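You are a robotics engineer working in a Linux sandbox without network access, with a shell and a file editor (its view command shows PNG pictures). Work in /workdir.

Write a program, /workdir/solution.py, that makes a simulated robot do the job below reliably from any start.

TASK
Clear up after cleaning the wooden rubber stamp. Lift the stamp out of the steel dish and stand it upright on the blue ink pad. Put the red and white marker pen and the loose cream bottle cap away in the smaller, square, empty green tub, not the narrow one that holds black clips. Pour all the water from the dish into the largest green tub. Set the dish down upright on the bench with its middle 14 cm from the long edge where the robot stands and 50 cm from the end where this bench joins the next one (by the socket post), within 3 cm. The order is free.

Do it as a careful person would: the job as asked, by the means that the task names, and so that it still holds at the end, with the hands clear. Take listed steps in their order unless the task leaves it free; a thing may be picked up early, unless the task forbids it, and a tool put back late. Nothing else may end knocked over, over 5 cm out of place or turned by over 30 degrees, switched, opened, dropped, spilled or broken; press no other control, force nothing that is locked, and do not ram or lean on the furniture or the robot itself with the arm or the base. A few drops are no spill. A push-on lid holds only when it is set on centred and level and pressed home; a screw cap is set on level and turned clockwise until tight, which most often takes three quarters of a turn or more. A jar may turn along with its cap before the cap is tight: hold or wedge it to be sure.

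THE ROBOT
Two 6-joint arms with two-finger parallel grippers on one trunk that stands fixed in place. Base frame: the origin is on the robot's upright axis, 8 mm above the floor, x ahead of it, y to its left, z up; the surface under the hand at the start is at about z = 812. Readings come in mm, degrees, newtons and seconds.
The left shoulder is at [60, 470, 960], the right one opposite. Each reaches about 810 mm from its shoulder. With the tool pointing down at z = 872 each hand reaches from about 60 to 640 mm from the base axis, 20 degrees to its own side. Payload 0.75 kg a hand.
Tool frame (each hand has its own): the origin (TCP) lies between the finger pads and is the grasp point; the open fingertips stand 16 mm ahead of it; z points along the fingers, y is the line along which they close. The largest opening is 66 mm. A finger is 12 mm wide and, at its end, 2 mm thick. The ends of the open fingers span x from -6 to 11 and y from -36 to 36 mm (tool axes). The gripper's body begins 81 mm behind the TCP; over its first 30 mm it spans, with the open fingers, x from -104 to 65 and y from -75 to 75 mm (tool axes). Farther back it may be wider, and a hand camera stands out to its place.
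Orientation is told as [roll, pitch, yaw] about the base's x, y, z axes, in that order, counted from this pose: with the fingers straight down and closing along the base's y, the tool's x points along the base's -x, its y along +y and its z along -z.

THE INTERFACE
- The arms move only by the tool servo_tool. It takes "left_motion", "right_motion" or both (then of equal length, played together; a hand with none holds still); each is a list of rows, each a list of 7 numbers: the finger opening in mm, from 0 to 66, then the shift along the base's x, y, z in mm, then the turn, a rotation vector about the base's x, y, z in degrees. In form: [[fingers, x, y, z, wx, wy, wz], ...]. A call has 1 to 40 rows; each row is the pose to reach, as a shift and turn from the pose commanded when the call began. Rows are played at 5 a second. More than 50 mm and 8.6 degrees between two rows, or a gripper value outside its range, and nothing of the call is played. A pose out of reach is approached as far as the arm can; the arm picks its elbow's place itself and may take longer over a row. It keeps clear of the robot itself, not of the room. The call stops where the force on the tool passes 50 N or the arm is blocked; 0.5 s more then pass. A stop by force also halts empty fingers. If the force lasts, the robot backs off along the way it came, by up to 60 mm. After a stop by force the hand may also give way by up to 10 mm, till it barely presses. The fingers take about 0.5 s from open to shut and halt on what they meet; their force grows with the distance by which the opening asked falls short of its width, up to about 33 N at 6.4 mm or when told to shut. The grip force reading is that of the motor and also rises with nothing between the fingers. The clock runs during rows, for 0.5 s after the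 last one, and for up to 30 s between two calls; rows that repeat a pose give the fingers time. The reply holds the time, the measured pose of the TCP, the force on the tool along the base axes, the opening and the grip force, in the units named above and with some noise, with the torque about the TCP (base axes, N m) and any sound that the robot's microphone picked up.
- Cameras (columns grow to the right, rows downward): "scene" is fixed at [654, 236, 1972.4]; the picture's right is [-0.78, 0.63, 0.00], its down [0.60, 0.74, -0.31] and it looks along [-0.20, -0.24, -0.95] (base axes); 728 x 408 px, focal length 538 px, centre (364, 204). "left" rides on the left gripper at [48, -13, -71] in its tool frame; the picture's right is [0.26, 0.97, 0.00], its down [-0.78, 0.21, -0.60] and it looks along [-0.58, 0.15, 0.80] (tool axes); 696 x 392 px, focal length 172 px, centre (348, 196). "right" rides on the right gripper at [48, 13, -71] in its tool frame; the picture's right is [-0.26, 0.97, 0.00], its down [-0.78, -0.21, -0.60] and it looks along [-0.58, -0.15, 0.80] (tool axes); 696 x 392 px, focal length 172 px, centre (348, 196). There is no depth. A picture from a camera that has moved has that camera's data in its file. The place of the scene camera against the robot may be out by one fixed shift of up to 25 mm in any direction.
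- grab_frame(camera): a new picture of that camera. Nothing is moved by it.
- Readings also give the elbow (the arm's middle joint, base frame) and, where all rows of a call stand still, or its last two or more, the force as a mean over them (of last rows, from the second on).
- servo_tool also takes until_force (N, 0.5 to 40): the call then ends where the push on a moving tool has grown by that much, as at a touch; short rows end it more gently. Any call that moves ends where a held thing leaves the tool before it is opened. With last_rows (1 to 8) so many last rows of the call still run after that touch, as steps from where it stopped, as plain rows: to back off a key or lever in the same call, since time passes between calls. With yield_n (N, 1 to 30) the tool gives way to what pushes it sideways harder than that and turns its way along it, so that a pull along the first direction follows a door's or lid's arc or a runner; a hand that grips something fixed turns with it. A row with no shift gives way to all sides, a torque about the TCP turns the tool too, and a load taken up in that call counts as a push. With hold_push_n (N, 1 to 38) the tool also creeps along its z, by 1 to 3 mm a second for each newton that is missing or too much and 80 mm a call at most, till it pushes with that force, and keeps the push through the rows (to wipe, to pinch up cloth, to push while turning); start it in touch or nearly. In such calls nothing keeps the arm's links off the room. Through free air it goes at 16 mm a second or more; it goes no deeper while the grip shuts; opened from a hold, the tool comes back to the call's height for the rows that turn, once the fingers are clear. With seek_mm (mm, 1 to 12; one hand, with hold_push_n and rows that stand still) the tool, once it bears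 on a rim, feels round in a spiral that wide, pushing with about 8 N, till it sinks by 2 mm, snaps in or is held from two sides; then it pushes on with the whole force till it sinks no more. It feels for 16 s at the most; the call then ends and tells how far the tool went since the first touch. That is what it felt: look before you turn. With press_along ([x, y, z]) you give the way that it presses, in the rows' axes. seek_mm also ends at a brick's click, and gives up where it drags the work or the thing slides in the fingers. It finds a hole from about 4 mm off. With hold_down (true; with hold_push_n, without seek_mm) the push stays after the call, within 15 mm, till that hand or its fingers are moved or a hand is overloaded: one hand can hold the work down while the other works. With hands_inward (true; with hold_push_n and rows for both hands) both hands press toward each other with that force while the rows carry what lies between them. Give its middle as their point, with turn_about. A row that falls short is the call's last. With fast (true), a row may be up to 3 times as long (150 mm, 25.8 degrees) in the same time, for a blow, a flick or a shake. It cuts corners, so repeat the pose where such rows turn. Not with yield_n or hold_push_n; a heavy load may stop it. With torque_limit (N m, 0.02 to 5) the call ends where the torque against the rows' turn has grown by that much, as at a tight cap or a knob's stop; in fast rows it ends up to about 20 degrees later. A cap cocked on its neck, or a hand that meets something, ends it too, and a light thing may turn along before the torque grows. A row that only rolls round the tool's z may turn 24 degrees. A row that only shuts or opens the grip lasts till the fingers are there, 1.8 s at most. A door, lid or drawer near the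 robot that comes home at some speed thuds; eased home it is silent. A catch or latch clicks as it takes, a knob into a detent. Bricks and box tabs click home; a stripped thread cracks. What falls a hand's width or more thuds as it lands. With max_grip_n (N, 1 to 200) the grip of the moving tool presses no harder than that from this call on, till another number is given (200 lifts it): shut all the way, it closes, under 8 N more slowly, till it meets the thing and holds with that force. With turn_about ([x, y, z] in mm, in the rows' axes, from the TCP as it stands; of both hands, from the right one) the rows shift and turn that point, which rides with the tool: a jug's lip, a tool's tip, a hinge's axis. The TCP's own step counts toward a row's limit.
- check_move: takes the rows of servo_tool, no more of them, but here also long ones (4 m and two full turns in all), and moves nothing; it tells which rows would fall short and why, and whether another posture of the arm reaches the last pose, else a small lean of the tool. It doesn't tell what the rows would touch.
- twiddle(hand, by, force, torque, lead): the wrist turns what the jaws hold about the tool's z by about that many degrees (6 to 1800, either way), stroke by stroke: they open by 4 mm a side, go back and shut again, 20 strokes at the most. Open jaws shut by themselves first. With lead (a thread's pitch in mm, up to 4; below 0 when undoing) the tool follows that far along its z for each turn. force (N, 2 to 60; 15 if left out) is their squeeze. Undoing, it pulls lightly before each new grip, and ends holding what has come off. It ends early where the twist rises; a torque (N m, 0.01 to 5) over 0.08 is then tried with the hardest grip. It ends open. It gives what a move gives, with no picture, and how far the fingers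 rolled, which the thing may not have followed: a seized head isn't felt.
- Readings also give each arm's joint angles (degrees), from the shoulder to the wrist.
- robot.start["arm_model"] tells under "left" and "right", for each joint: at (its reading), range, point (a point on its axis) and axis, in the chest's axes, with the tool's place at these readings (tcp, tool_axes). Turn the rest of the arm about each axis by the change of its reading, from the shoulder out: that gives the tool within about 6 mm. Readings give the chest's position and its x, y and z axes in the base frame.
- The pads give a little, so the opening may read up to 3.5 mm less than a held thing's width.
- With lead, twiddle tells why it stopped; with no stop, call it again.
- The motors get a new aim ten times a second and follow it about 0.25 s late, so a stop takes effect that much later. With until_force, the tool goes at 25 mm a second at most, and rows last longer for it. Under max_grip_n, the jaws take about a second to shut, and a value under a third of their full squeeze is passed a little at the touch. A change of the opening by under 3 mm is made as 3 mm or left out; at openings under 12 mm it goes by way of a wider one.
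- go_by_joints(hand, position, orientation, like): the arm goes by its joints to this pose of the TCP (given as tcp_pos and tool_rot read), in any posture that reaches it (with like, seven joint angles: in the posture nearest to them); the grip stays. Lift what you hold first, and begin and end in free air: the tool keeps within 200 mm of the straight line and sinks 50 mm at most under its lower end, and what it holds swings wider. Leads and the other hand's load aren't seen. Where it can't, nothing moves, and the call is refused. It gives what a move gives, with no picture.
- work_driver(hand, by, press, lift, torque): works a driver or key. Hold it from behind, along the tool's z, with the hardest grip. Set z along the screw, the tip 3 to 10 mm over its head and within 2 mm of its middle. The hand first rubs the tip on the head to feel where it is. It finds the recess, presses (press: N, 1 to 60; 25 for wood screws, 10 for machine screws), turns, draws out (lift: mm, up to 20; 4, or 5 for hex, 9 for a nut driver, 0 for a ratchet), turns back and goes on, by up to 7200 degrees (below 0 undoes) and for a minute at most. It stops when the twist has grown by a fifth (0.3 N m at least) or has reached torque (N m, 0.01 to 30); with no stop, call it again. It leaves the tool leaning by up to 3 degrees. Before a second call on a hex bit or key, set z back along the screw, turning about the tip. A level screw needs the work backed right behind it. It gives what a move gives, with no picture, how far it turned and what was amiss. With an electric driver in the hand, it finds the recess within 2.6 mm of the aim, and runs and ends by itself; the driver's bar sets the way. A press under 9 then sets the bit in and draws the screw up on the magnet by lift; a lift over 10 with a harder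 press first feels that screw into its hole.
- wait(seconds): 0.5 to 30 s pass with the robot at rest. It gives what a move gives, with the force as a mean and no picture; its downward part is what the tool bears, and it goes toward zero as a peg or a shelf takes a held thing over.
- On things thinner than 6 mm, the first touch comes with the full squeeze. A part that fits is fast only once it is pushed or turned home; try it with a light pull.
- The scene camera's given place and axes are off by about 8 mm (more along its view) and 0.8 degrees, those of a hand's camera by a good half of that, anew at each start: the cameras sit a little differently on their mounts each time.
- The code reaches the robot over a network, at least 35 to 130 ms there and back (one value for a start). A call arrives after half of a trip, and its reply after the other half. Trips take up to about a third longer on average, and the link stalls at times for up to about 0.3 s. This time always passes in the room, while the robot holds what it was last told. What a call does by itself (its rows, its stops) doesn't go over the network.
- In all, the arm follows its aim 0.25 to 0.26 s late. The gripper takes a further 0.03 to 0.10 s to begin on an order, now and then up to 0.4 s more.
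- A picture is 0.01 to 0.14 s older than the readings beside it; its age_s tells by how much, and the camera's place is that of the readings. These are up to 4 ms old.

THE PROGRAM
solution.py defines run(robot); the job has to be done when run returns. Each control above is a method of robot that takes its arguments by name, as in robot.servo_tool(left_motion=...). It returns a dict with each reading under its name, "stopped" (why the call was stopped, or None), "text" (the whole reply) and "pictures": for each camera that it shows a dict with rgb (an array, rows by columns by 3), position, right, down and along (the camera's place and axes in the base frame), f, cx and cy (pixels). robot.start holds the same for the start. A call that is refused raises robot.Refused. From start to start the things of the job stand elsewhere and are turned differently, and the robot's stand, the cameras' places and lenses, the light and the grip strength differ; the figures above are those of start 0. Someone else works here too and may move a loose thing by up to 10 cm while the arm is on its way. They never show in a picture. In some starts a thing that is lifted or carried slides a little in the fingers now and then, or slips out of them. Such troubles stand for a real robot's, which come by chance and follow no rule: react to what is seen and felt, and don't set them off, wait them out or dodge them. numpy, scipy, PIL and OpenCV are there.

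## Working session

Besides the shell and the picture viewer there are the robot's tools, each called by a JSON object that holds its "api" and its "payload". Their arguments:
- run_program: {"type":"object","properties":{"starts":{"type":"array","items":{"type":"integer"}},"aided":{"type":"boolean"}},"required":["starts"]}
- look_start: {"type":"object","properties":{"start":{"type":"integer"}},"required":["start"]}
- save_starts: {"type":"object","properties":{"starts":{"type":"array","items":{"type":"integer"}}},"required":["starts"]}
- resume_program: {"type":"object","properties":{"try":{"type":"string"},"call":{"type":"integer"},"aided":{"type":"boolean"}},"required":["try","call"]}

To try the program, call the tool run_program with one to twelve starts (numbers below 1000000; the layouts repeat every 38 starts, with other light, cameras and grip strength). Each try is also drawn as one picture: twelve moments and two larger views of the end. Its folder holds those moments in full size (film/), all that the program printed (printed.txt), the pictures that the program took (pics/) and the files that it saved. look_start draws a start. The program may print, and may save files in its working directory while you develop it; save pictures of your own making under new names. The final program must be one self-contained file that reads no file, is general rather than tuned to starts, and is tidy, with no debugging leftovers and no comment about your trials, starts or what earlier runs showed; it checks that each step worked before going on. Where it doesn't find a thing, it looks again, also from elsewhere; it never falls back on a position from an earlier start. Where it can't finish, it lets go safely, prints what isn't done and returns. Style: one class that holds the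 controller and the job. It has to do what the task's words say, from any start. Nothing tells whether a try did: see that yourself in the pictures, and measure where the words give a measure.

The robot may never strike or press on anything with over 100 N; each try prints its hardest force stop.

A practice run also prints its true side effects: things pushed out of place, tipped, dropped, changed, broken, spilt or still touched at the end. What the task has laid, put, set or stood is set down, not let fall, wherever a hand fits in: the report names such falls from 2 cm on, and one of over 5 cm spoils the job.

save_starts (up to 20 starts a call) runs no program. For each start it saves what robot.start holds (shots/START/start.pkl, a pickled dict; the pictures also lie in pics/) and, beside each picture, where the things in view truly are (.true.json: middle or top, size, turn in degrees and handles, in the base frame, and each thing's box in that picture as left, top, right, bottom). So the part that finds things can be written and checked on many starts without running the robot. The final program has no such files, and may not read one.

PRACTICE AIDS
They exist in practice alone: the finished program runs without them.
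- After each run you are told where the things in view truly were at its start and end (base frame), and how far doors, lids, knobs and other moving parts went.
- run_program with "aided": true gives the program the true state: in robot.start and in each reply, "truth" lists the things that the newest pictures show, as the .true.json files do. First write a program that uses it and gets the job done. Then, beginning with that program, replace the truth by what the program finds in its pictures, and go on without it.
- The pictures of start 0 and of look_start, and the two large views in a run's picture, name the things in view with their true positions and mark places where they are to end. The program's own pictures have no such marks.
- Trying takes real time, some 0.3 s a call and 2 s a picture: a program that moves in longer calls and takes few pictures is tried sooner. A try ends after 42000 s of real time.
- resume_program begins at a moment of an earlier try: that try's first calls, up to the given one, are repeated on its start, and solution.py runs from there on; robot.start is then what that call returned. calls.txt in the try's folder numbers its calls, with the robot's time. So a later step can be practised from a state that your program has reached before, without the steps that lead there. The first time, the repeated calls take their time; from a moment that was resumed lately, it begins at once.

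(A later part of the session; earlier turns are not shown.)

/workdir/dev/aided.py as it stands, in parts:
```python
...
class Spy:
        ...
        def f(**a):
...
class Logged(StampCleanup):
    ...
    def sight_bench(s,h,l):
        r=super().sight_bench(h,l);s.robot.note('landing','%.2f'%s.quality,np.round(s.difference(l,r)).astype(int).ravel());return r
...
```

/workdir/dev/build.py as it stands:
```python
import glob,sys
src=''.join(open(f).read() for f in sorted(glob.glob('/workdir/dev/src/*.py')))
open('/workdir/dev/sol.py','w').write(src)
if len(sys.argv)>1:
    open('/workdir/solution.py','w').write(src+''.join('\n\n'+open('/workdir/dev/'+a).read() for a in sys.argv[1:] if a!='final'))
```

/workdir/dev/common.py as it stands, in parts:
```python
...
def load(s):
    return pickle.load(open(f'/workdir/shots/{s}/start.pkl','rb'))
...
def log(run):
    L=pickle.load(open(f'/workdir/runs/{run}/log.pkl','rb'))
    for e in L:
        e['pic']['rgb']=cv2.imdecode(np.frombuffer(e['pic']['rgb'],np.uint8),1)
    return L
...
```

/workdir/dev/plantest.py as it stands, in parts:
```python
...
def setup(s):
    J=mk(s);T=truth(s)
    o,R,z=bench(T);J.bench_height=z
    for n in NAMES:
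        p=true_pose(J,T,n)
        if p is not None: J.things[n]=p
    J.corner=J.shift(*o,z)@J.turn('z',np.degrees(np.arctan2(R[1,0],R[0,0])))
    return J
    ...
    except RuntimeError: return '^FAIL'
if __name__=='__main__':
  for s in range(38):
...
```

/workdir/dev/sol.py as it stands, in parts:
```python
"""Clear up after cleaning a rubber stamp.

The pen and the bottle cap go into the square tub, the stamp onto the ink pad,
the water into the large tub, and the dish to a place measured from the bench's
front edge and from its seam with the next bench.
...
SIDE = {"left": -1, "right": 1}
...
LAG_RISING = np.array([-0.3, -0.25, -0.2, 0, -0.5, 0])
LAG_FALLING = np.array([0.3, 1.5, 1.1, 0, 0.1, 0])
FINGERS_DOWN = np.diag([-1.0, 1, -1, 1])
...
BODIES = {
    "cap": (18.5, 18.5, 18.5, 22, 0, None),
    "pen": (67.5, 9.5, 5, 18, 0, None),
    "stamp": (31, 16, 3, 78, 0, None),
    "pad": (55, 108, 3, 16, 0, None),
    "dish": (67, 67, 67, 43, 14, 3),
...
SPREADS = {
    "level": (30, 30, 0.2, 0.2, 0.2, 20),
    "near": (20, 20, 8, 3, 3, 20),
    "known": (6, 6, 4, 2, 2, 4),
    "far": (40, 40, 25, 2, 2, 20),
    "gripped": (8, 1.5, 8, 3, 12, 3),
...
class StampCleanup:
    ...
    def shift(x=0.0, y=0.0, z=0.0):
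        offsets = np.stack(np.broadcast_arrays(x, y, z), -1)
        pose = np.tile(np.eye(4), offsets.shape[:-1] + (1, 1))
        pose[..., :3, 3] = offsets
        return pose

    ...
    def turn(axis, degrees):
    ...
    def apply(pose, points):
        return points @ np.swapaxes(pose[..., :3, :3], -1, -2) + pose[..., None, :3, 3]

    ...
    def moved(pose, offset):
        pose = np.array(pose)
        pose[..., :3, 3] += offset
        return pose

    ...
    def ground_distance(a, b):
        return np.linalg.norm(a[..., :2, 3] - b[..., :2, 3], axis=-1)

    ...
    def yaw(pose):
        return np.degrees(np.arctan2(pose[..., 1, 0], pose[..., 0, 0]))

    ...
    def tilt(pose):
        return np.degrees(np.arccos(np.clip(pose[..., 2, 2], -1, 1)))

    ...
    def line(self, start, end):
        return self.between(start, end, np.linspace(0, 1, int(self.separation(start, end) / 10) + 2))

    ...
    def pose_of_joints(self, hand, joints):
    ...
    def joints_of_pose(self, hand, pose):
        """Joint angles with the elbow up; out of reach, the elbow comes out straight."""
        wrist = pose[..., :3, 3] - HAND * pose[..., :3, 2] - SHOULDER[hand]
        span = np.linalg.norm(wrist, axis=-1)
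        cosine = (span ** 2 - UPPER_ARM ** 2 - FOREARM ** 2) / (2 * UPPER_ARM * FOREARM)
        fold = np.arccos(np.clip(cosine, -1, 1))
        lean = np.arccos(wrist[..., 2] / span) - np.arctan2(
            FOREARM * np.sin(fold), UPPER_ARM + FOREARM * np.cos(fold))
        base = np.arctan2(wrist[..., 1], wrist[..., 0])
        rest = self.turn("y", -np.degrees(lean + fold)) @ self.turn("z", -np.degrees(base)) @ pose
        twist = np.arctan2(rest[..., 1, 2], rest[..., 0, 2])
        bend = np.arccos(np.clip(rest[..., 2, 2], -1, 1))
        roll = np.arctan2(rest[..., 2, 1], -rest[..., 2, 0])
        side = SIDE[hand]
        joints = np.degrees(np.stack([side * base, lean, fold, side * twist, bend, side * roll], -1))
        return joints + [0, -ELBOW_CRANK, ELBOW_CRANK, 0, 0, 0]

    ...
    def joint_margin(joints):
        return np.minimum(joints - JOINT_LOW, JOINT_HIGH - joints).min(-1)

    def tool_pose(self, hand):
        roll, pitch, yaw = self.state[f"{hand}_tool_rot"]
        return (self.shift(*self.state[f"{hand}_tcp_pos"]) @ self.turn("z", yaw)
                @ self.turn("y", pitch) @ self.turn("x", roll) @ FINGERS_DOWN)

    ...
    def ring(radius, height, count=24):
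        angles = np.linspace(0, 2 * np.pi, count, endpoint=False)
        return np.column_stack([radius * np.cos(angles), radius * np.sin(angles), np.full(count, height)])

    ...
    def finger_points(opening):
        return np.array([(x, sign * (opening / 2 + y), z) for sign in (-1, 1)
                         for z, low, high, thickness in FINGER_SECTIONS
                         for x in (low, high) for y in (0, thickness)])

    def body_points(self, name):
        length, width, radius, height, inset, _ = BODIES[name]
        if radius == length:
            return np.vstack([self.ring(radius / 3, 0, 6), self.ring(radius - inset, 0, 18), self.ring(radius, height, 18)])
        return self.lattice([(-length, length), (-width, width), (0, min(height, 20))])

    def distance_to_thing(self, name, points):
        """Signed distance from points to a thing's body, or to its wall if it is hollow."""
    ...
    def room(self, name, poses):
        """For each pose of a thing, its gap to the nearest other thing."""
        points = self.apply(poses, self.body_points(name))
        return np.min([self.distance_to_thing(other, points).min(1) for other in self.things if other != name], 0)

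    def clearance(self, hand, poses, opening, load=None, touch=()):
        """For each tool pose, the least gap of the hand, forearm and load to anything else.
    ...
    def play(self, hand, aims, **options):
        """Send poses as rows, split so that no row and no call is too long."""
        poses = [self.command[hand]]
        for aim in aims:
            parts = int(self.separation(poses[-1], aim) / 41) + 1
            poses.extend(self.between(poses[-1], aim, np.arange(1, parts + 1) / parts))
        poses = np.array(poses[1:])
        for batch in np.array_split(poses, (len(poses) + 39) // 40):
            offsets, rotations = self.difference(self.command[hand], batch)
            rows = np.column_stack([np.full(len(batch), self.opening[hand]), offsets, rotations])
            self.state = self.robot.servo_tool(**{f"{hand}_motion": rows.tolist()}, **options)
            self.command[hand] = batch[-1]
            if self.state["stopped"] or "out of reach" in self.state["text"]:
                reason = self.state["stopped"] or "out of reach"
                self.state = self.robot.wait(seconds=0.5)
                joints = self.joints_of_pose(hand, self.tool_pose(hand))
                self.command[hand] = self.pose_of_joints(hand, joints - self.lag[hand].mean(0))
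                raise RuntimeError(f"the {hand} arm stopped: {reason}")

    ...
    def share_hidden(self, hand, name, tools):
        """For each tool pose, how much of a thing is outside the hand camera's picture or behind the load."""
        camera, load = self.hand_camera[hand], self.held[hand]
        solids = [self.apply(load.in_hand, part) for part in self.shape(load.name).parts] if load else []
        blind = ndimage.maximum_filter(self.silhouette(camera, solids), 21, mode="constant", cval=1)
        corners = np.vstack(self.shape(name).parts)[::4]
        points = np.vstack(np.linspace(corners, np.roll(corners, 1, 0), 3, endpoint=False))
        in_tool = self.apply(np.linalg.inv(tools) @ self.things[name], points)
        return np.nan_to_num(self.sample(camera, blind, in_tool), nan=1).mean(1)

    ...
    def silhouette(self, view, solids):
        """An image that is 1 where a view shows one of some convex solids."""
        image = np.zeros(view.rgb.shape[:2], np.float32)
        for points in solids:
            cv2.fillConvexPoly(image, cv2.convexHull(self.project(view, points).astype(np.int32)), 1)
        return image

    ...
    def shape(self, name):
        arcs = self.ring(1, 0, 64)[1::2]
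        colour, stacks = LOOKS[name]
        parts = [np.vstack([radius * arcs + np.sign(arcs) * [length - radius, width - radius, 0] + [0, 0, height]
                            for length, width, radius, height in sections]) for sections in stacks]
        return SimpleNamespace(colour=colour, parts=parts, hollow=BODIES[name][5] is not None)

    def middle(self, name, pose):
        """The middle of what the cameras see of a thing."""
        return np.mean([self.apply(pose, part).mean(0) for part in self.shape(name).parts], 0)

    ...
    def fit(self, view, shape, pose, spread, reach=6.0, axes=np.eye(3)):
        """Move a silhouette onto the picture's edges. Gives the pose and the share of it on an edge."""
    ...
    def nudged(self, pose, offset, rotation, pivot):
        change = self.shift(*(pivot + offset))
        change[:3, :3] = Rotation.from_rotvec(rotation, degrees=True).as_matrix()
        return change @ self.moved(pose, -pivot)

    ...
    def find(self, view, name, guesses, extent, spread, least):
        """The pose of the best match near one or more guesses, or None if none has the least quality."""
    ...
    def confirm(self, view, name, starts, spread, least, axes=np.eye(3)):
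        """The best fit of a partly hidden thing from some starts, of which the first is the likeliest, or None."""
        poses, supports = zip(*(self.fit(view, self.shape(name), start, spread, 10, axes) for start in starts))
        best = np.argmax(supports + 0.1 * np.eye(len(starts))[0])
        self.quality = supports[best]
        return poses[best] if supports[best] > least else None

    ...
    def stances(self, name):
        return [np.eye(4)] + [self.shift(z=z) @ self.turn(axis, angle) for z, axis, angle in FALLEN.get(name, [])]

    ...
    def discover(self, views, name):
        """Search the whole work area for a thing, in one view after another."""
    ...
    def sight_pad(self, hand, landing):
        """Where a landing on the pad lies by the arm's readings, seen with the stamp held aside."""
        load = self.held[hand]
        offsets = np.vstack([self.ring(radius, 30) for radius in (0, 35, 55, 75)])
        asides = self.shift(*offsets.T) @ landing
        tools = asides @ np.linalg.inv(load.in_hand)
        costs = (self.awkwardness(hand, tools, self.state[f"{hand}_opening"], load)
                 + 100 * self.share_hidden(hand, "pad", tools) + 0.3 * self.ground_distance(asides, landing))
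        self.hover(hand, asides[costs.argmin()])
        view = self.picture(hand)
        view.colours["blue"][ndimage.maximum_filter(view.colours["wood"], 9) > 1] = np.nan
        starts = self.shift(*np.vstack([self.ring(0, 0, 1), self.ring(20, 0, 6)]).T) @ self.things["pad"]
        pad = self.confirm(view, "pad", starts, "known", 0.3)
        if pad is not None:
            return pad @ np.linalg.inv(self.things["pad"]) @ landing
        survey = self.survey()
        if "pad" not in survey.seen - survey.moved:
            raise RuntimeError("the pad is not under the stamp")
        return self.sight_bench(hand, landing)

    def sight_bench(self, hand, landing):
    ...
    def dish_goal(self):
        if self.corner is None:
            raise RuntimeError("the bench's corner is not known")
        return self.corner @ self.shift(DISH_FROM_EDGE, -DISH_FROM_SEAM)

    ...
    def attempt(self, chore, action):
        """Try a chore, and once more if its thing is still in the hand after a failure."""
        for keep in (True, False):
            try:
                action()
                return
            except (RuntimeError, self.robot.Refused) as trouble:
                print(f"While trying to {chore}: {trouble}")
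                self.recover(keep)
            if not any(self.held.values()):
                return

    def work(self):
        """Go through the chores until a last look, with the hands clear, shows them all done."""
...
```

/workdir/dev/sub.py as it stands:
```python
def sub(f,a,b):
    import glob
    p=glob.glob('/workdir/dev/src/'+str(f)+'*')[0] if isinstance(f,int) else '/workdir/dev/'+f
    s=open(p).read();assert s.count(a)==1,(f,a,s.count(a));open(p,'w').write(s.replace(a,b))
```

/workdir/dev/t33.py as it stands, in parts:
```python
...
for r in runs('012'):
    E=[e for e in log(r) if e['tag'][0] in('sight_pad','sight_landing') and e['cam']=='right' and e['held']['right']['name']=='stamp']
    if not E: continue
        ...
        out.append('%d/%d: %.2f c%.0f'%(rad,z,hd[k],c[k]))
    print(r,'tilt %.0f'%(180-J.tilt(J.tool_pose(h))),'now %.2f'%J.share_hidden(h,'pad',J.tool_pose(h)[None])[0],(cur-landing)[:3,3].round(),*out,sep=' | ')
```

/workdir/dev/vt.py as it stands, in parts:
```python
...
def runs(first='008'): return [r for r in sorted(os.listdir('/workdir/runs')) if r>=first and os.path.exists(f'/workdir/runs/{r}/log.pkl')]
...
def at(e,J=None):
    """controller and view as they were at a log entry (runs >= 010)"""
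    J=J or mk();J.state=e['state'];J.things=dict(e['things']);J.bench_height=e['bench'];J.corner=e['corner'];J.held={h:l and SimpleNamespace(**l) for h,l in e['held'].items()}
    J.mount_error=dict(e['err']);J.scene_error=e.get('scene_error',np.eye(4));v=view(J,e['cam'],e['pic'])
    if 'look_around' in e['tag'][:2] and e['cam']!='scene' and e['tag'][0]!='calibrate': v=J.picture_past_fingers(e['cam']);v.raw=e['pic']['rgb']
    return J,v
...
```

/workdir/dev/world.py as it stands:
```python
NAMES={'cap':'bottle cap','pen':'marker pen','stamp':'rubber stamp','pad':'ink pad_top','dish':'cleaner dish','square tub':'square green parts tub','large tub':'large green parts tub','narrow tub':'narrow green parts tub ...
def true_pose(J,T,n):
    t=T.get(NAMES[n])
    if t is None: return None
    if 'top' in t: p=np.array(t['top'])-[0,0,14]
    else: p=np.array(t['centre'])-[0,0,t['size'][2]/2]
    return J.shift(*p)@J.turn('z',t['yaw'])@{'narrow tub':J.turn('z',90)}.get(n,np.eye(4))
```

```bash
cd /workdir/dev; cat > t35.py <<'E'
from vt import *
for r in runs('010'):
    L=log(r);I=[i for i,e in enumerate(L) if e['tag'][0] in('sight_pad','sight_landing') and e['cam']=='right' and e['held']['right']['name']=='stamp']
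    if not I:
        I=[i for i,e in enumerate(L) if 'put' in e['tag'] and e['cam']=='right' and e['held']['right'] and e['held']['right']['name']=='stamp']
    if not I: continue
    e=[e for e in L[:I[0]] if e['cam']=='scene'][-1];J,v=at(e);l=J.held['right'];R=J.tool_pose('right')@l.in_hand
    s=J.find(v,'stamp',R,20,'level',0.0);q=J.quality
    t=e['T']['rubber stamp'];re=(R@J.shift(z=39))[:3,3]-t['centre'];pe=J.things['pad'][:3,3]+[0,0,14]-e['T']['ink pad_top']['top']
    pv=J.fit(v,J.shape('pad'),J.things['pad'],'level',4)
    print(r,'tilt %.0f'%(180-J.tilt(J.tool_pose('right'))),'q %.2f'%q,'reading err',re.round(),'map err',pe.round(),'final',None if s is None else (pe+(R-s)[:3,3]-re).round(),'pad sup %.2f'%pv[1],(pv[0]-J.things['pad'])[:2,3].round())
E
python3 t35.py
```

```text
010_start39 tilt 36 q 0.42 reading err [3. 1. 3.] map err [ -5.   5. -12.] final [ -9.  -5. -15.] pad sup 0.53 [ 4. 13.]
010_start49 tilt 40 q 0.69 reading err [ 1.  1. -1.] map err [ 4. -3. -0.] final [ -7. -15.   1.] pad sup 0.72 [ 6. 13.]
011_start39 tilt 35 q 0.48 reading err [3. 1. 4.] map err [ 3. -3. -3.] final [-6. 13. -6.] pad sup 0.48 [0. 1.]
011_start50 tilt 49 q 0.59 reading err [-5.  7. -1.] map err [0. 6. 0.] final [-1.  2.  1.] pad sup 0.71 [-0. -1.]
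011_start51 tilt 22 q 0.49 reading err [-2. -4. -2.] map err [-3.  5. -3.] final [ 1.  2. -1.] pad sup 0.69 [-0.  0.]
011_start52 tilt 39 q 0.56 reading err [ 8. -3.  4.] map err [ 6. -5. -9.] final [ -0.  -1. -12.] pad sup 0.57 [-1.  0.]
011_start63 tilt 54 q 0.62 reading err [-1.  1. -2.] map err [ 7.  0. -2.] final [-5. -1. -0.] pad sup 0.79 [ 1. -1.]
011_start65 tilt 31 q 0.45 reading err [2. 5. 4.] map err [-1. -1.  3.] final [ 1.  1. -1.] pad sup 0.75 [-0. -0.]
012_start53 tilt 30 q 0.00 reading err [-2. -3. -2.] map err [-1. -2. -3.] final None pad sup 0.30 [-0.  3.]
012_start54 tilt 36 q 0.80 reading err [-2.  1.  1.] map err [ 1. -1.  1.] final [-2.  2.  0.] pad sup 0.58 [-0. -0.]
012_start55 tilt 43 q 0.62 reading err [-1.  3.  0.] map err [3. 1. 1.] final [-1. 11.  0.] pad sup 0.47 [-0. -0.]
012_start56 tilt 42 q 0.68 reading err [-5. -1. -9.] map err [ 3.  6. -1.] final [1. 3. 7.] pad sup 0.73 [-0. -1.]
012_start65 tilt 24 q 0.38 reading err [1. 3. 5.] map err [-3.  0.  5.] final [ 2. -4. -0.] pad sup 0.72 [-0. -1.]
012_start88 tilt 57 q 0.21 reading err [-10.   8.  -1.] map err [1. 5. 1.] final [14. -1.  2.] pad sup 0.21 [ 2. -1.]
013_start56 tilt 41 q 0.70 reading err [ -5.  -0. -10.] map err [ 2.  7. -2.] final [-0.  3.  8.] pad sup 0.73 [ 0. -1.]
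013_start88 tilt 59 q 0.30 reading err [-10.   7.  -2.] map err [-1.  4.  1.] final [  1. -21.   3.] pad sup 0.23 [-0. -0.]
```

```bash
cd /workdir/dev; cat > t36.py <<'E'
from vt import *
D=[]
for r in runs('011'):
    L=log(r);I=[i for i,e in enumerate(L) if e['tag'][0] in('sight_pad','sight_landing') and e['cam']=='right' and e['held']['right']['name']=='stamp']
    if not I:
        I=[i for i,e in enumerate(L) if 'put' in e['tag'] and e['cam']=='right' and e['held']['right'] and e['held']['right']['name']=='stamp']
    if not I: continue
    e=L[I[0]];J,v=at(e);l=J.held['right'];R=J.tool_pose('right')@l.in_hand
    t=e['T']['rubber stamp'];re=(R@J.shift(z=39))[:3,3]-t['centre'];P=J.things['pad']
    v.colours["blue"][ndimage.maximum_filter(v.colours["wood"], 9) > 1] = np.nan
    starts = J.shift(*np.vstack([J.ring(0, 0, 1), J.ring(20, 0, 6)]).T) @ P
    o=[(P[:3,3]+[0,0,14]-e['T']['ink pad_top']['top']-re).round()]
    for sp in [(6,6,4,2,2,4),(8,8,6,3,3,4),(8,8,6,1,1,4),(10,10,10,4,4,5)]:
        SPREADS['known']=sp;p=J.confirm(v,'pad',starts,'known',0);o.append('%.2f %s'%(J.quality,((p@J.shift(z=14))[:3,3]-e['T']['ink pad_top']['top']-re).round()))
    print(r,*o,sep=' | ')
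E
python3 t36.py
```

```text
011_start39 | [ 0. -4. -6.] | 0.27 [ 1. -6. -3.] | 0.27 [ 0. -6. -3.] | 0.26 [ 1. -7. -3.] | 0.27 [ 0. -5. -3.]
011_start50 | [ 6. -3.  2.] | 0.33 [-13.   2.   1.] | 0.23 [ 6. -5.  1.] | 0.23 [ 6. -6.  1.] | 0.23 [ 5. -5.  0.]
011_start51 | [-2.  8. -0.] | 0.50 [-2. -2. -0.] | 0.50 [-2. -2. -1.] | 0.49 [-3. -2. -0.] | 0.50 [-2. -2. -1.]
011_start52 | [ -2.  -1. -12.] | 0.60 [ 1. -5. -1.] | 0.60 [ 1. -5. -1.] | 0.60 [ 1. -5. -1.] | 0.60 [ 1. -5. -1.]
011_start63 | [ 8. -1.  0.] | 0.37 [ -2. -10.  -4.] | 0.37 [ -1. -10.  -5.] | 0.36 [ -1. -10.  -5.] | 0.37 [  1. -11.  -6.]
011_start65 | [-3. -5. -0.] | 0.53 [-1.  5.  0.] | 0.53 [-1.  5.  0.] | 0.53 [-1.  5.  1.] | 0.53 [-1.  5.  0.]
012_start53 | [-1.  2. -1.] | 0.69 [ 0. -2. -2.] | 0.69 [ 0. -2. -2.] | 0.69 [ 0. -2. -2.] | 0.69 [ 0. -2. -2.]
012_start54 | [ 3. -2.  2.] | 0.56 [ 5. -4.  0.] | 0.56 [ 5. -4.  0.] | 0.56 [ 5. -4.  1.] | 0.56 [ 5. -4.  0.]
012_start55 | [ 5. -3.  0.] | 0.32 [ 2. -3. -4.] | 0.33 [ 2. -3. -5.] | 0.32 [ 2. -3. -4.] | 0.35 [ 2. -4. -5.]
012_start56 | [8. 8. 8.] | 0.30 [ 2.  1. -0.] | 0.31 [ 2.  2. -1.] | 0.30 [ 2.  1. -1.] | 0.31 [ 2.  2. -1.]
012_start65 | [-3. -5. -0.] | 0.68 [-0.  4.  0.] | 0.68 [ 0.  4. -1.] | 0.66 [-0.  3.  1.] | 0.69 [ 0.  4. -1.]
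012_start88 | [11. -4.  3.] | 0.26 [ 8. -7.  2.] | 0.26 [ 8. -7.  2.] | 0.26 [ 8. -7.  3.] | 0.26 [ 8. -7.  2.]
013_start56 | [8. 8. 7.] | 0.56 [ 1.  3. -1.] | 0.57 [ 1.  3. -2.] | 0.56 [ 4.  5. -4.] | 0.57 [ 2.  4. -3.]
013_start88 | [ 9. -4.  4.] | 0.38 [ 8. -6.  3.] | 0.39 [ 8. -6.  3.] | 0.38 [ 8. -6.  3.] | 0.39 [ 8. -6.  3.]
```

```bash
cd /workdir/dev; cat > /tmp/e.py <<'E'
from sub import sub
sub(3,'''blind = ndimage.maximum_filter(self.silhouette(camera, solids), 21, mode="constant", cval=1)''','''blind = ndimage.uniform_filter(2 * self.silhouette(camera, solids), 51, mode="constant", cval=2).clip(0, 1)''')
sub(6,'''        offsets = np.vstack([self.ring(radius, 30) for radius in (0, 35, 55, 75)])
''','''        offsets = np.vstack([self.ring(radius, 26) for radius in (0, 40, 65, 90)])
''')
sub(6,"+ 100 * self.share_hidden(hand, \"pad\", tools) + 0.3 *","+ 100 * self.share_hidden(hand, \"pad\", tools) + 0.2 *")
sub(6,'''        pad = self.confirm(view, "pad", starts, "known", 0.3)
        if pad is not None:
            return pad @ np.linalg.inv(self.things["pad"]) @ landing
        survey = self.survey()
        if "pad" not in survey.seen - survey.moved:
            raise RuntimeError("the pad is not under the stamp")
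        return self.sight_bench(hand, landing)
''','''        pad = self.confirm(view, "pad", starts, "known", 0.22)
        if pad is None:
            raise RuntimeError("the pad is not under the stamp")
        return pad @ np.linalg.inv(self.things["pad"]) @ landing
''')
E
PYTHONPATH=. python3 /tmp/e.py; python3 build.py world.py aided.py; cat common.py; python3 - <<'E'
from common import *
s=load(0);print({k:(v if k not in('pictures','text','arm_model') else '') for k,v in s.items()})
E
```

```text
import pickle, json, numpy as np, cv2, glob
def load(s):
    return pickle.load(open(f'/workdir/shots/{s}/start.pkl','rb'))
def truth(s):
    T={}
    for c in ('scene','left','right'):
        for t in json.load(open(f'/workdir/shots/{s}/pics/000_{c}.true.json'))['things']:
            n=t['name']+('_top' if 'top' in t else '')
            T.setdefault(n,t)
    return T
def save(name,rgb):
    cv2.imwrite(name,rgb[...,::-1] if rgb.ndim==3 else rgb)
def grid(ims,n):
    ims=list(ims)
    while len(ims)%n: ims.append(np.zeros_like(ims[0]))
    return np.vstack([np.hstack(ims[i:i+n]) for i in range(0,len(ims),n)])
def proj(c,P):
    d=np.asarray(P,float)-np.array(c['position'])
    z=d@np.array(c['along'])
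    return np.stack([c['cx']+c['f']*(d@np.array(c['right']))/z,c['cy']+c['f']*(d@np.array(c['down']))/z],-1)
def back(c,uv,z):
    uv=np.asarray(uv,float)
    r=np.array(c['along'])+((uv[...,0:1]-c['cx'])*np.array(c['right'])+(uv[...,1:2]-c['cy'])*np.array(c['down']))/c['f']
    p=np.array(c['position'])
    return p+r*((z-p[2])/r[...,2:3])
def bench(T):
    """true corner (edge x seam), yaw matrix, z; yaw refined from the cap's fixed place"""
    b=T['black packing bench_top'];c=np.array(b['top'][:2]);v=np.array(T['bottle cap']['centre'][:2])-c
    a=np.arctan2(v[1],v[0])-np.arctan2(500,-400)
    R=np.array([[np.cos(a),-np.sin(a)],[np.sin(a),np.cos(a)]])
    return c+R@[-520,1000],R,b['top'][2]
def log(run):
    L=pickle.load(open(f'/workdir/runs/{run}/log.pkl','rb'))
    for e in L:
        e['pic']['rgb']=cv2.imdecode(np.frombuffer(e['pic']['rgb'],np.uint8),1)
    return L
def label(im,t,y=14):
    im=np.ascontiguousarray(im).copy();cv2.putText(im,t,(4,y),0,.5,(255,255,0),1);return im
{'stopped': None, 'text': '', 'clock': 0.0, 'left_tcp_pos': [300.3, 469.7, 1157.7], 'left_tool_rot': [0.1, 0.4, 0.0], 'left_wrist_force': [0.8, -0.1, 0.7], 'left_moment': [-0.03, 0.02, -0.01], 'left_opening': 66.0, 'left_grasp_force': 0.1, 'left_joint angles': [0.2, -19.3, 0.0, 90.9, -0.1, 108.9, 0.1], 'left_elbow': [16.9, 470.1, 1262.9], 'right_tcp_pos': [300.5, -469.6, 1157.3], 'right_tool_rot': [0.1, 0.5, -0.1], 'right_wrist_force': [-0.3, -0.3, 0.1], 'right_moment': [-0.03, 0.01, 0.0], 'right_opening': 66.0, 'right_grasp_force': 0.0, 'right_joint angles': [0.0, -19.2, 0.0, 90.9, 0.1, 108.9, 0.2], 'right_elbow': [17.0, -470.0, 1263.0], 'chest position': [0.1, -0.2, 960.0], 'chest axes': [[1.0, 0.0, 0.0], [0.0, 1.0, 0.0], [0.0, 0.0, 1.0]], 'pictures': '', 'arm_model': ''}
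```

```bash
cd /workdir/dev; cat > mc.py <<'E'
"""kinematic flow test: python3 mc.py MODE seed0 seed1  (MODE: plain|move|slip)"""
import os;os.environ['OMP_NUM_THREADS']='1';os.environ['OPENBLAS_NUM_THREADS']='1'
from plantest import *
import io,contextlib,traceback
cv2.setNumThreads(1)
inv=np.linalg.inv
WIDTH=dict(cap=35,pen=15.6,stamp=27.4,dish=2.6)
class World:
    class Refused(Exception): pass
    def __init__(s,seed,mode):
        s.rng=r=np.random.default_rng(seed);s.W=W=setup(seed%38);s.start=dict(W.state);s.st=dict(W.state);s.st['text']='';s.ev=[];s.n=0
        W.things['stamp']=W.things['stamp'].copy()
        s.cmd=dict(W.home);s.read=dict(W.home);s.op={h:66. for h in SIDE};s.hold={h:None for h in SIDE};s.minclear=(99,'');s.intub=set()
        s.err={h:W.shift(*r.normal(0,4,3))@W.turn('x',r.normal(0,2))@W.turn('y',r.normal(0,2))@W.turn('z',r.normal(0,2)) for h in SIDE}
        s.q={h:W.joints_of_pose(h,W.home[h]) for h in SIDE};s.scene_off=np.r_[r.normal(0,3,2),r.normal(0,2.5)]
        s.slip=None
        if mode=='move': s.move(r.choice(['pen','cap','dish','pad','square tub','large tub'],p=[.25,.25,.2,.1,.1,.1]))
        if mode=='slip': s.slip=[r.choice(['pen','cap','stamp']),r.integers(2,30)]
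    def move(s,n):
        W=s.W;r=s.rng
        for _ in range(200):
            a=r.uniform(0,7);d=r.uniform(50,100)*np.array([np.cos(a),np.sin(a),0]);P=W.moved(W.things[n],d)@W.turn('z',r.uniform(-25,25)*(n!='dish'))
            st=W.things.pop('stamp');ok=W.room(n,P[None])[0]>8;W.things['stamp']=st
            if ok and W.apply(inv(W.corner)@P,W.body_points(n))[:,0].min()>5:
                W.things[n]=P
                if n=='dish': W.things['stamp']=W.moved(st,d)
                s.ev.append('moved %s %s'%(n,P[:2,3].round()));return
    def true(s,h): return s.read[h]@s.err[h]
    def floor(s,n,P):
        W=s.W;f=W.bench_height
        if n!='dish' and W.ground_distance(P,W.things['dish'])<55: f+=4
        if n=='stamp' and (abs((inv(W.things['pad'])@P)[:2,3])<[55,36]).all(): f+=14
        return f
    def drop(s,h,fall=False):
        W=s.W;n,g=s.hold[h];s.hold[h]=None;P=s.true(h)@g;m=W.shift(*W.middle(n,P))
        for t in('square tub','large tub'):
            if (abs((inv(W.things[t])@m)[:2,3])<BODIES[t][:2]).all(): s.intub.add((n,t));W.things.pop(n);return
        S=W.stances(n);high=P[2,3]-s.floor(n,P)
        st=S[s.rng.integers(len(S))] if high>20 else S[0]
        for k in range(100):
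            Q=W.shift(*(m[:2,3]+s.rng.normal(0,1e-3+(15+k)*(high>20),2)),s.floor(n,P))@W.turn('z',W.yaw(P)+(high>20)*s.rng.normal(0,60))@st
            if high<20 or W.room(n,Q[None])[0]>0 and (inv(W.corner)@Q)[0,3]>20: break
        W.things[n]=Q
        if high>10: s.ev.append('fell %s %.0f %s tilt %.0f'%(n,high,Q[:2,3].round(),W.tilt(Q)))
    def servo_tool(s,**a):
        W=s.W;h='left' if 'left_motion' in a else 'right';rows=np.array(a[h+'_motion']);c0=s.cmd[h];s.st['text']='';s.n+=1
        if s.n>1500: raise SystemError('too long')
        for row in rows:
            c=W.nudged(c0,row[1:4],row[4:],c0[:3,3]);s.cmd[h]=c;q=W.joints_of_pose(h,c)
            if W.joint_margin(q)<-6: s.st['text']='out of reach';s.ev.append('OOR %s'%q.round());s.cmd[h]=s.read[h];break
            s.q[h]=np.clip(s.q[h],q+LAG_RISING,q+LAG_FALLING);s.read[h]=W.pose_of_joints(h,s.q[h])
            if s.hold[h]:
                n,g=s.hold[h];P=s.true(h)@g;d=s.floor(n,P)-W.apply(P,np.vstack([W.body_points(n)]+W.shape(n).parts))[:,2].min()
                if d>0: s.read[h]=W.moved(s.read[h],[0,0,d])
                W.things[n]=s.true(h)@g
                if n=='dish' and W.tilt(P)>25 and W.ground_distance(P,W.things['large tub'])>120 and not getattr(s,'poured',0): s.ev.append('SPILL')
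                if n=='dish' and W.tilt(P)>95: s.poured=1
                if s.slip and s.slip[0]==n and abs(row[1:]).max()>1:
                    s.slip[1]-=1
                    if s.slip[1]<=0: s.drop(h);s.slip=None
            else:
                d=W.bench_height-W.apply(s.true(h),W.finger_points(s.op[h]))[:,2].min()
                if d>0: s.read[h]=W.moved(s.read[h],[0,0,d])
            l=s.hold[h] and SimpleNamespace(name=s.hold[h][0],in_hand=s.hold[h][1])
            cl=W.clearance(h,s.true(h)[None],s.op[h],l,('bench','pen','cap','stamp','dish','pad'))[0]
            if cl<s.minclear[0]: s.minclear=(round(cl),s.chore[:12])
            if s.hold[h] and row[0]>WIDTH[s.hold[h][0]]+2: s.drop(h)
            if not s.hold[h]:
                if row[0]==0 and s.op[h]>0:
                    for n in('stamp','cap','pen','dish'):
                        if n in W.things and W.distance_to_thing(n,s.true(h)[None,:3,3])[0]<12:
                            s.hold[h]=(n,inv(s.true(h))@W.things[n]);break
                s.op[h]=WIDTH[s.hold[h][0]] if s.hold[h] else row[0]
        P=s.read[h];s.st[h+'_tcp_pos']=list(P[:3,3]);s.st[h+'_tool_rot']=list(Rotation.from_matrix((P@FINGERS_DOWN)[:3,:3]).as_euler('xyz',degrees=True));s.st[h+'_opening']=s.op[h]
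        s.st['clock']+=len(rows)*.2+.6
        return dict(s.st)
    def wait(s,seconds): s.st['text']='';return dict(s.st)
class Sim(StampCleanup):
    def picture(J,cam):
        w=J.robot;z=np.zeros((9,9),np.float32)
        pose=J.shift(654,236,1972) if cam=='scene' else J.tool_pose(cam)@w.W.hand_camera[cam].pose
        return SimpleNamespace(camera=cam,pose=pose,colours=dict(blue=z,wood=z),E=J.shift(*w.scene_off)@J.scene_error if cam=='scene' else w.read[cam]@inv(w.true(cam)))
    def picture_past_fingers(J,h): return J.picture(h)
    def calibrate(J,h): J.hand_camera[h]=J.robot.W.hand_camera[h]
    def register(J,v):
        if J.corner is None:
            J.bench_height=J.robot.W.bench_height+J.robot.scene_off[2]
            for n in list(J.things): J.discover(v,n)
        return v
    def find_edge(J,v): return 1
    def find_seam(J,v,e): return J.moved(J.robot.W.corner,J.robot.scene_off)
    def shape(J,n): s=super().shape(n);s.name=n;return s
    def fit(J,v,sh,p,*a):
        t=J.robot.W.things.get(sh.name);return p,(.9 if t is not None and J.ground_distance(v.E@t,p)<8 and abs(J.tilt(t)-J.tilt(p))<20 else .1)
    def find(J,v,n,g,ext,sp,least):
        t=J.robot.W.things.get(n);g=np.reshape(g,(-1,4,4))[0]
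        if t is None: return None
        p=v.E@t
        if J.tilt(p)<20 and p[:3,0]@g[:3,0]<0 and n!='pad': p=p@J.turn('z',180)
        if n in('cap','dish') and J.tilt(p)<20: p=p@J.turn('z',J.yaw(g)-J.yaw(p))
        return p if (abs(p-g)[:2,3]<np.broadcast_to(ext,2)+5).all() and p[2,:3]@g[2,:3]>.94 else None
    def confirm(J,v,n,st,*a): return J.find(v,n,st,30,0,0)
    def attempt(J,c,a): J.robot.chore=c;return super().attempt(c,a)
def one(seed,mode,verbose=False):
    w=World(seed,mode);J=Sim(w);buf=io.StringIO();t0=time.time()
    with contextlib.redirect_stdout(sys.stdout if verbose else buf):
        try: J.work()
        except Exception: print('CRASH',traceback.format_exc()[-600:])
    W=w.W;bad=[]
    if w.intub!={('pen','square tub'),('cap','square tub')}: bad.append('tub')
    if 'stamp' not in W.things or W.ground_distance(W.things['stamp'],W.things['pad'])>20 or W.tilt(W.things['stamp'])>5: bad.append('stamp')
    if W.ground_distance(W.things['dish'],W.dish_goal())>28 or not getattr(w,'poured',0): bad.append('dish')
    if any(w.hold.values()): bad.append('HELD')
    msgs=list(dict.fromkeys(l.replace('While trying to ','')[:700] for l in buf.getvalue().splitlines()))
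    print(seed,seed%38,'FAIL %s'%bad if bad else 'ok','%.0fs/%.0f'%(w.st['clock'],time.time()-t0),w.minclear,list(dict.fromkeys(w.ev))[:4],msgs,flush=True);return w,J
if __name__=='__main__':
    for seed in range(int(sys.argv[2]),int(sys.argv[3])): one(seed,sys.argv[1])
E
timeout 500 python3 mc.py plain 0 4
```

```text
0 0 ok 164s/2 (16, 'put the cap ') [] []
1 1 ok 180s/3 (21, 'put the pen ') [] []
2 2 ok 162s/2 (18, 'put the cap ') [] []
3 3 ok 173s/3 (8, 'put the pen ') [] []
```

```bash
cd /workdir/dev; (timeout 560 python3 mc.py plain 0 152 > ../tmp/mc_plain.txt &) ; timeout 560 python3 mc.py move 0 152 > ../tmp/mc_move.txt; sleep 5; for f in plain move; do wc -l ../tmp/mc_$f.txt; grep -v "\[\]$" ../tmp/mc_$f.txt | cut -c1-420; done
```

```text
152 ../tmp/mc_plain.txt
152 ../tmp/mc_move.txt
77 1 FAIL ['dish'] 98s/1 (21, 'put the cap ') ['moved large tub [563. 134.]'] ["pour the water into the large tub: the dish's place is not free", 'set the dish down at its place: the dish is not empty yet', 'Not done: pour the water into the large tub; set the dish down at its place']
```

```bash
cd /workdir/dev; cat ../tmp/mc_plain.txt ../tmp/mc_move.txt | grep -E "OOR|fell|SPILL|\((-[0-9]+|[0-3])," | cut -c1-250; (timeout 560 python3 mc.py move 152 330 > ../tmp/mc_move2.txt &) ; timeout 560 python3 mc.py slip 0 114 > ../tmp/mc_slip.txt; sleep 5;  grep -v "\[\]$" ../tmp/mc_move2.txt | cut -c1-420; wc -l ../tmp/mc_slip.txt; grep FAIL ../tmp/mc_slip.txt | cut -c1-420
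```

```text
58 20 ok 202s/2 (3, 'set the dish') ['moved dish [677.  35.]'] []
234 6 FAIL ['stamp', 'dish'] 157s/2 (18, 'put the pen ') ['moved dish [579.  60.]'] ["stand the stamp on the ink pad: a pose is out of the right arm's reach", 'pour the water into the large tub: the stamp is still in the dish', 'set the dish down at its place: the dish is not empty yet', 'Not done: stand the stamp on the ink pad; pour the water into the large tub; set the dish down at its place']
280 14 FAIL ['dish'] 110s/2 (18, 'put the cap ') ['moved large tub [408. 301.]'] ["pour the water into the large tub: the dish's place is not free", 'set the dish down at its place: the dish is not empty yet', 'Not done: pour the water into the large tub; set the dish down at its place']
114 ../tmp/mc_slip.txt
3 3 FAIL ['stamp'] 178s/3 (8, 'put the pen ') ['fell stamp 85 [ 344. -253.] tilt 107'] ['stand the stamp on the ink pad: the stamp is not held', 'stand the stamp on the ink pad: the stamp is out of reach', 'Not done: stand the stamp on the ink pad']
4 4 FAIL ['stamp', 'dish'] 118s/1 (16, 'put the cap ') ['fell stamp 80 [548. -15.] tilt 60'] ['stand the stamp on the ink pad: the stamp is not held', 'pour the water into the large tub: the stamp is still in the dish', 'set the dish down at its place: the dish is not empty yet', 'stand the stamp on the ink pad: the stamp is out of reach', 'Not done: stand the stamp on the ink pad; pour the water into the large tub; 
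9 9 FAIL ['tub'] 168s/2 (15, 'put the pen ') ['fell cap 193 [ 550. -103.] tilt 90'] ['put the cap into the square tub: the cap is not held', "pour the water into the large tub: the dish's place is not free", 'set the dish down at its place: the dish is not empty yet', 'put the cap into the square tub: the cap is out of reach', 'Not done: put the cap into the square tub']
17 17 FAIL ['tub'] 175s/2 (22, 'put the pen ') ['fell cap 182 [410.  69.] tilt 90'] ['put the cap into the square tub: the cap is not held', "pour the water into the large tub: the dish's place is not free", 'set the dish down at its place: the dish is not empty yet', 'put the cap into the square tub: the cap is out of reach', 'Not done: put the cap into the square tub']
20 20 FAIL ['tub'] 179s/2 (9, 'put the pen ') ['fell cap 196 [563. -88.] tilt 90'] ['put the cap into the square tub: the cap is not held', "pour the water into the large tub: the dish's place is not free", 'set the dish down at its place: the dish is not empty yet', 'put the cap into the square tub: the cap is out of reach', 'Not done: put the cap into the square tub']
21 21 FAIL ['tub'] 181s/2 (19, 'pour the wat') ['fell cap 190 [426. -33.] tilt 90'] ['put the cap into the square tub: the cap is not held', "pour the water into the large tub: the dish's place is not free", 'set the dish down at its place: the dish is not empty yet', 'put the cap into the square tub: the cap is out of reach', 'Not done: put the cap into the square tub']
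25 25 FAIL ['stamp'] 243s/3 (14, 'stand the st') ['fell stamp 84 [536. -77.] tilt 90'] ['stand the stamp on the ink pad: the stamp is not held', 'stand the stamp on the ink pad: the fingers do not get round the stamp', 'Not done: stand the stamp on the ink pad']
30 30 FAIL ['tub'] 169s/2 (18, 'put the cap ') ['fell cap 208 [471.  -9.] tilt 90'] ['put the cap into the square tub: the cap is not held', "pour the water into the large tub: the dish's place is not free", 'set the dish down at its place: the dish is not empty yet', 'put the cap into the square tub: the cap is out of reach', 'Not done: put the cap into the square tub']
55 17 FAIL ['tub'] 177s/2 (25, 'stand the st') ['fell cap 197 [ 585. -130.] tilt 90'] ['put the cap into the square tub: the cap is not held', "pour the water into the large tub: the dish's place is not free", 'set the dish down at its place: the dish is not empty yet', 'put the cap into the square tub: the cap is out of reach', 'Not done: put the cap into the square tub']
70 32 FAIL ['tub'] 181s/3 (21, 'put the cap ') ['fell cap 123 [390.  49.] tilt 90'] ['put the cap into the square tub: the cap is not held', "pour the water into the large tub: the dish's place is not free", 'set the dish down at its place: the dish is not empty yet', 'put the cap into the square tub: the cap is out of reach', 'Not done: put the cap into the square tub']
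71 33 FAIL ['tub'] 173s/3 (17, 'put the pen ') ['fell cap 52 [353. 131.] tilt 90'] ['put the cap into the square tub: the cap is not held', "pour the water into the large tub: the dish's place is not free", 'set the dish down at its place: the dish is not empty yet', 'put the cap into the square tub: the cap is out of reach', 'Not done: put the cap into the square tub']
83 7 FAIL ['stamp'] 183s/2 (11, 'pour the wat') ['fell stamp 84 [469. -32.] tilt 107'] ['stand the stamp on the ink pad: the stamp is not held', 'stand the stamp on the ink pad: the stamp is out of reach', 'Not done: stand the stamp on the ink pad']
87 11 FAIL ['tub'] 170s/3 (18, 'put the pen ') ['fell cap 209 [432.  10.] tilt 90'] ['put the cap into the square tub: the cap is not held', "pour the water into the large tub: the dish's place is not free", 'set the dish down at its place: the dish is not empty yet', 'put the cap into the square tub: the cap is out of reach', 'Not done: put the cap into the square tub']
89 13 FAIL ['stamp', 'dish'] 114s/2 (20, 'put the cap ') ['fell stamp 54 [494. -48.] tilt 90'] ['stand the stamp on the ink pad: the stamp is not held', 'pour the water into the large tub: the stamp is still in the dish', 'set the dish down at its place: the dish is not empty yet', 'stand the stamp on the ink pad: the stamp is out of reach', 'Not done: stand the stamp on the ink pad; pour the water into the large tub
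91 15 FAIL ['stamp', 'dish'] 191s/2 (5, 'stand the st') ['fell stamp 62 [510.  24.] tilt 90'] ['stand the stamp on the ink pad: the stamp is not held', 'pour the water into the large tub: the stamp is still in the dish', 'set the dish down at its place: the dish is not empty yet', 'stand the stamp on the ink pad: the fingers do not get round the stamp', 'Not done: stand the stamp on the ink pad; pour the water into t
97 21 FAIL ['stamp'] 179s/2 (20, 'put the pen ') ['fell stamp 83 [ 483. -242.] tilt 107'] ['stand the stamp on the ink pad: the stamp is not held', 'stand the stamp on the ink pad: the stamp is out of reach', 'Not done: stand the stamp on the ink pad']
99 23 FAIL ['stamp', 'dish'] 111s/2 (20, 'put the cap ') ['fell stamp 80 [537. -58.] tilt 107'] ['stand the stamp on the ink pad: the stamp is not held', 'pour the water into the large tub: the stamp is still in the dish', 'set the dish down at its place: the dish is not empty yet', 'stand the stamp on the ink pad: the stamp is out of reach', 'Not done: stand the stamp on the ink pad; pour the water into the large tu
101 25 FAIL ['stamp'] 166s/2 (14, 'stand the st') ['fell stamp 83 [486. -91.] tilt 107'] ['stand the stamp on the ink pad: the stamp is not held', 'stand the stamp on the ink pad: the stamp is out of reach', 'Not done: stand the stamp on the ink pad']
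109 33 FAIL ['tub'] 172s/2 (20, 'put the pen ') ['fell cap 28 [366. 137.] tilt 90'] ['put the cap into the square tub: the cap is not held', "pour the water into the large tub: the dish's place is not free", 'set the dish down at its place: the dish is not empty yet', 'put the cap into the square tub: the cap is out of reach', 'Not done: put the cap into the square tub']
110 34 FAIL ['stamp'] 174s/3 (9, 'put the pen ') ['fell stamp 204 [438. -91.] tilt 90'] ['stand the stamp on the ink pad: the stamp is not held', 'stand the stamp on the ink pad: the stamp is out of reach', 'Not done: stand the stamp on the ink pad']
111 35 FAIL ['tub'] 177s/3 (19, 'put the cap ') ['fell cap 195 [ 551. -102.] tilt 0'] ['put the cap into the square tub: the cap is not held', "pour the water into the large tub: the dish's place is not free", 'set the dish down at its place: the dish is not empty yet', 'put the cap into the square tub: the cap is out of reach', 'Not done: put the cap into the square tub']
112 36 FAIL ['stamp'] 164s/2 (9, 'set the dish') ['fell stamp 83 [ 490. -239.] tilt 90'] ['stand the stamp on the ink pad: the stamp is not held', 'stand the stamp on the ink pad: the stamp is out of reach', 'Not done: stand the stamp on the ink pad']
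113 37 FAIL ['stamp'] 163s/3 (14, 'put the cap ') ['fell stamp 112 [ 458. -151.] tilt 90'] ['stand the stamp on the ink pad: the stamp is not held', 'stand the stamp on the ink pad: the stamp is out of reach', 'Not done: stand the stamp on the ink pad']
```

```bash
cd /workdir/dev; cat > mcd.py <<'E'
from mc import *
old=Sim.recover;N=[0]
def rec(J,keep):
    if sys.exc_info()[1] and N[0]<int(sys.argv[3]):
        N[0]+=1;tb=traceback.extract_tb(sys.exc_info()[2]);print('   ',[(f.name,f.line[:70]) for f in tb[1:]]);print('   ',[J.joints_of_pose(h,J.tool_pose(h)).round() for h in SIDE])
    return old(J,keep)
Sim.recover=rec
w,J=one(int(sys.argv[2]),sys.argv[1],True)
E
python3 mcd.py move 234 1 | head
```

```text
While trying to stand the stamp on the ink pad: a pose is out of the right arm's reach
    [('ink_stamp', 'self.put(self.fetch("stamp", self.things["pad"], self.pad_places), sel'), ('fetch', 'self.take(hand, name, landings, pour)'), ('take', 'self.follow(hand, self.line(self.tool_pose(hand), seen @ grasp), 8, co'), ('follow', 'raise RuntimeError(f"a pose is out of the {hand} arm\'s reach")')]
    [array([  0., -19.,  91.,  -0., 109.,  -0.]), array([ 49.,  56.,  36., -16.,  46.,  20.])]
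While trying to pour the water into the large tub: the stamp is still in the dish
While trying to set the dish down at its place: the dish is not empty yet
While trying to stand the stamp on the ink pad: a pose is out of the right arm's reach
While trying to pour the water into the large tub: the stamp is still in the dish
While trying to set the dish down at its place: the dish is not empty yet
While trying to stand the stamp on the ink pad: a pose is out of the right arm's reach
While trying to pour the water into the large tub: the stamp is still in the dish
```

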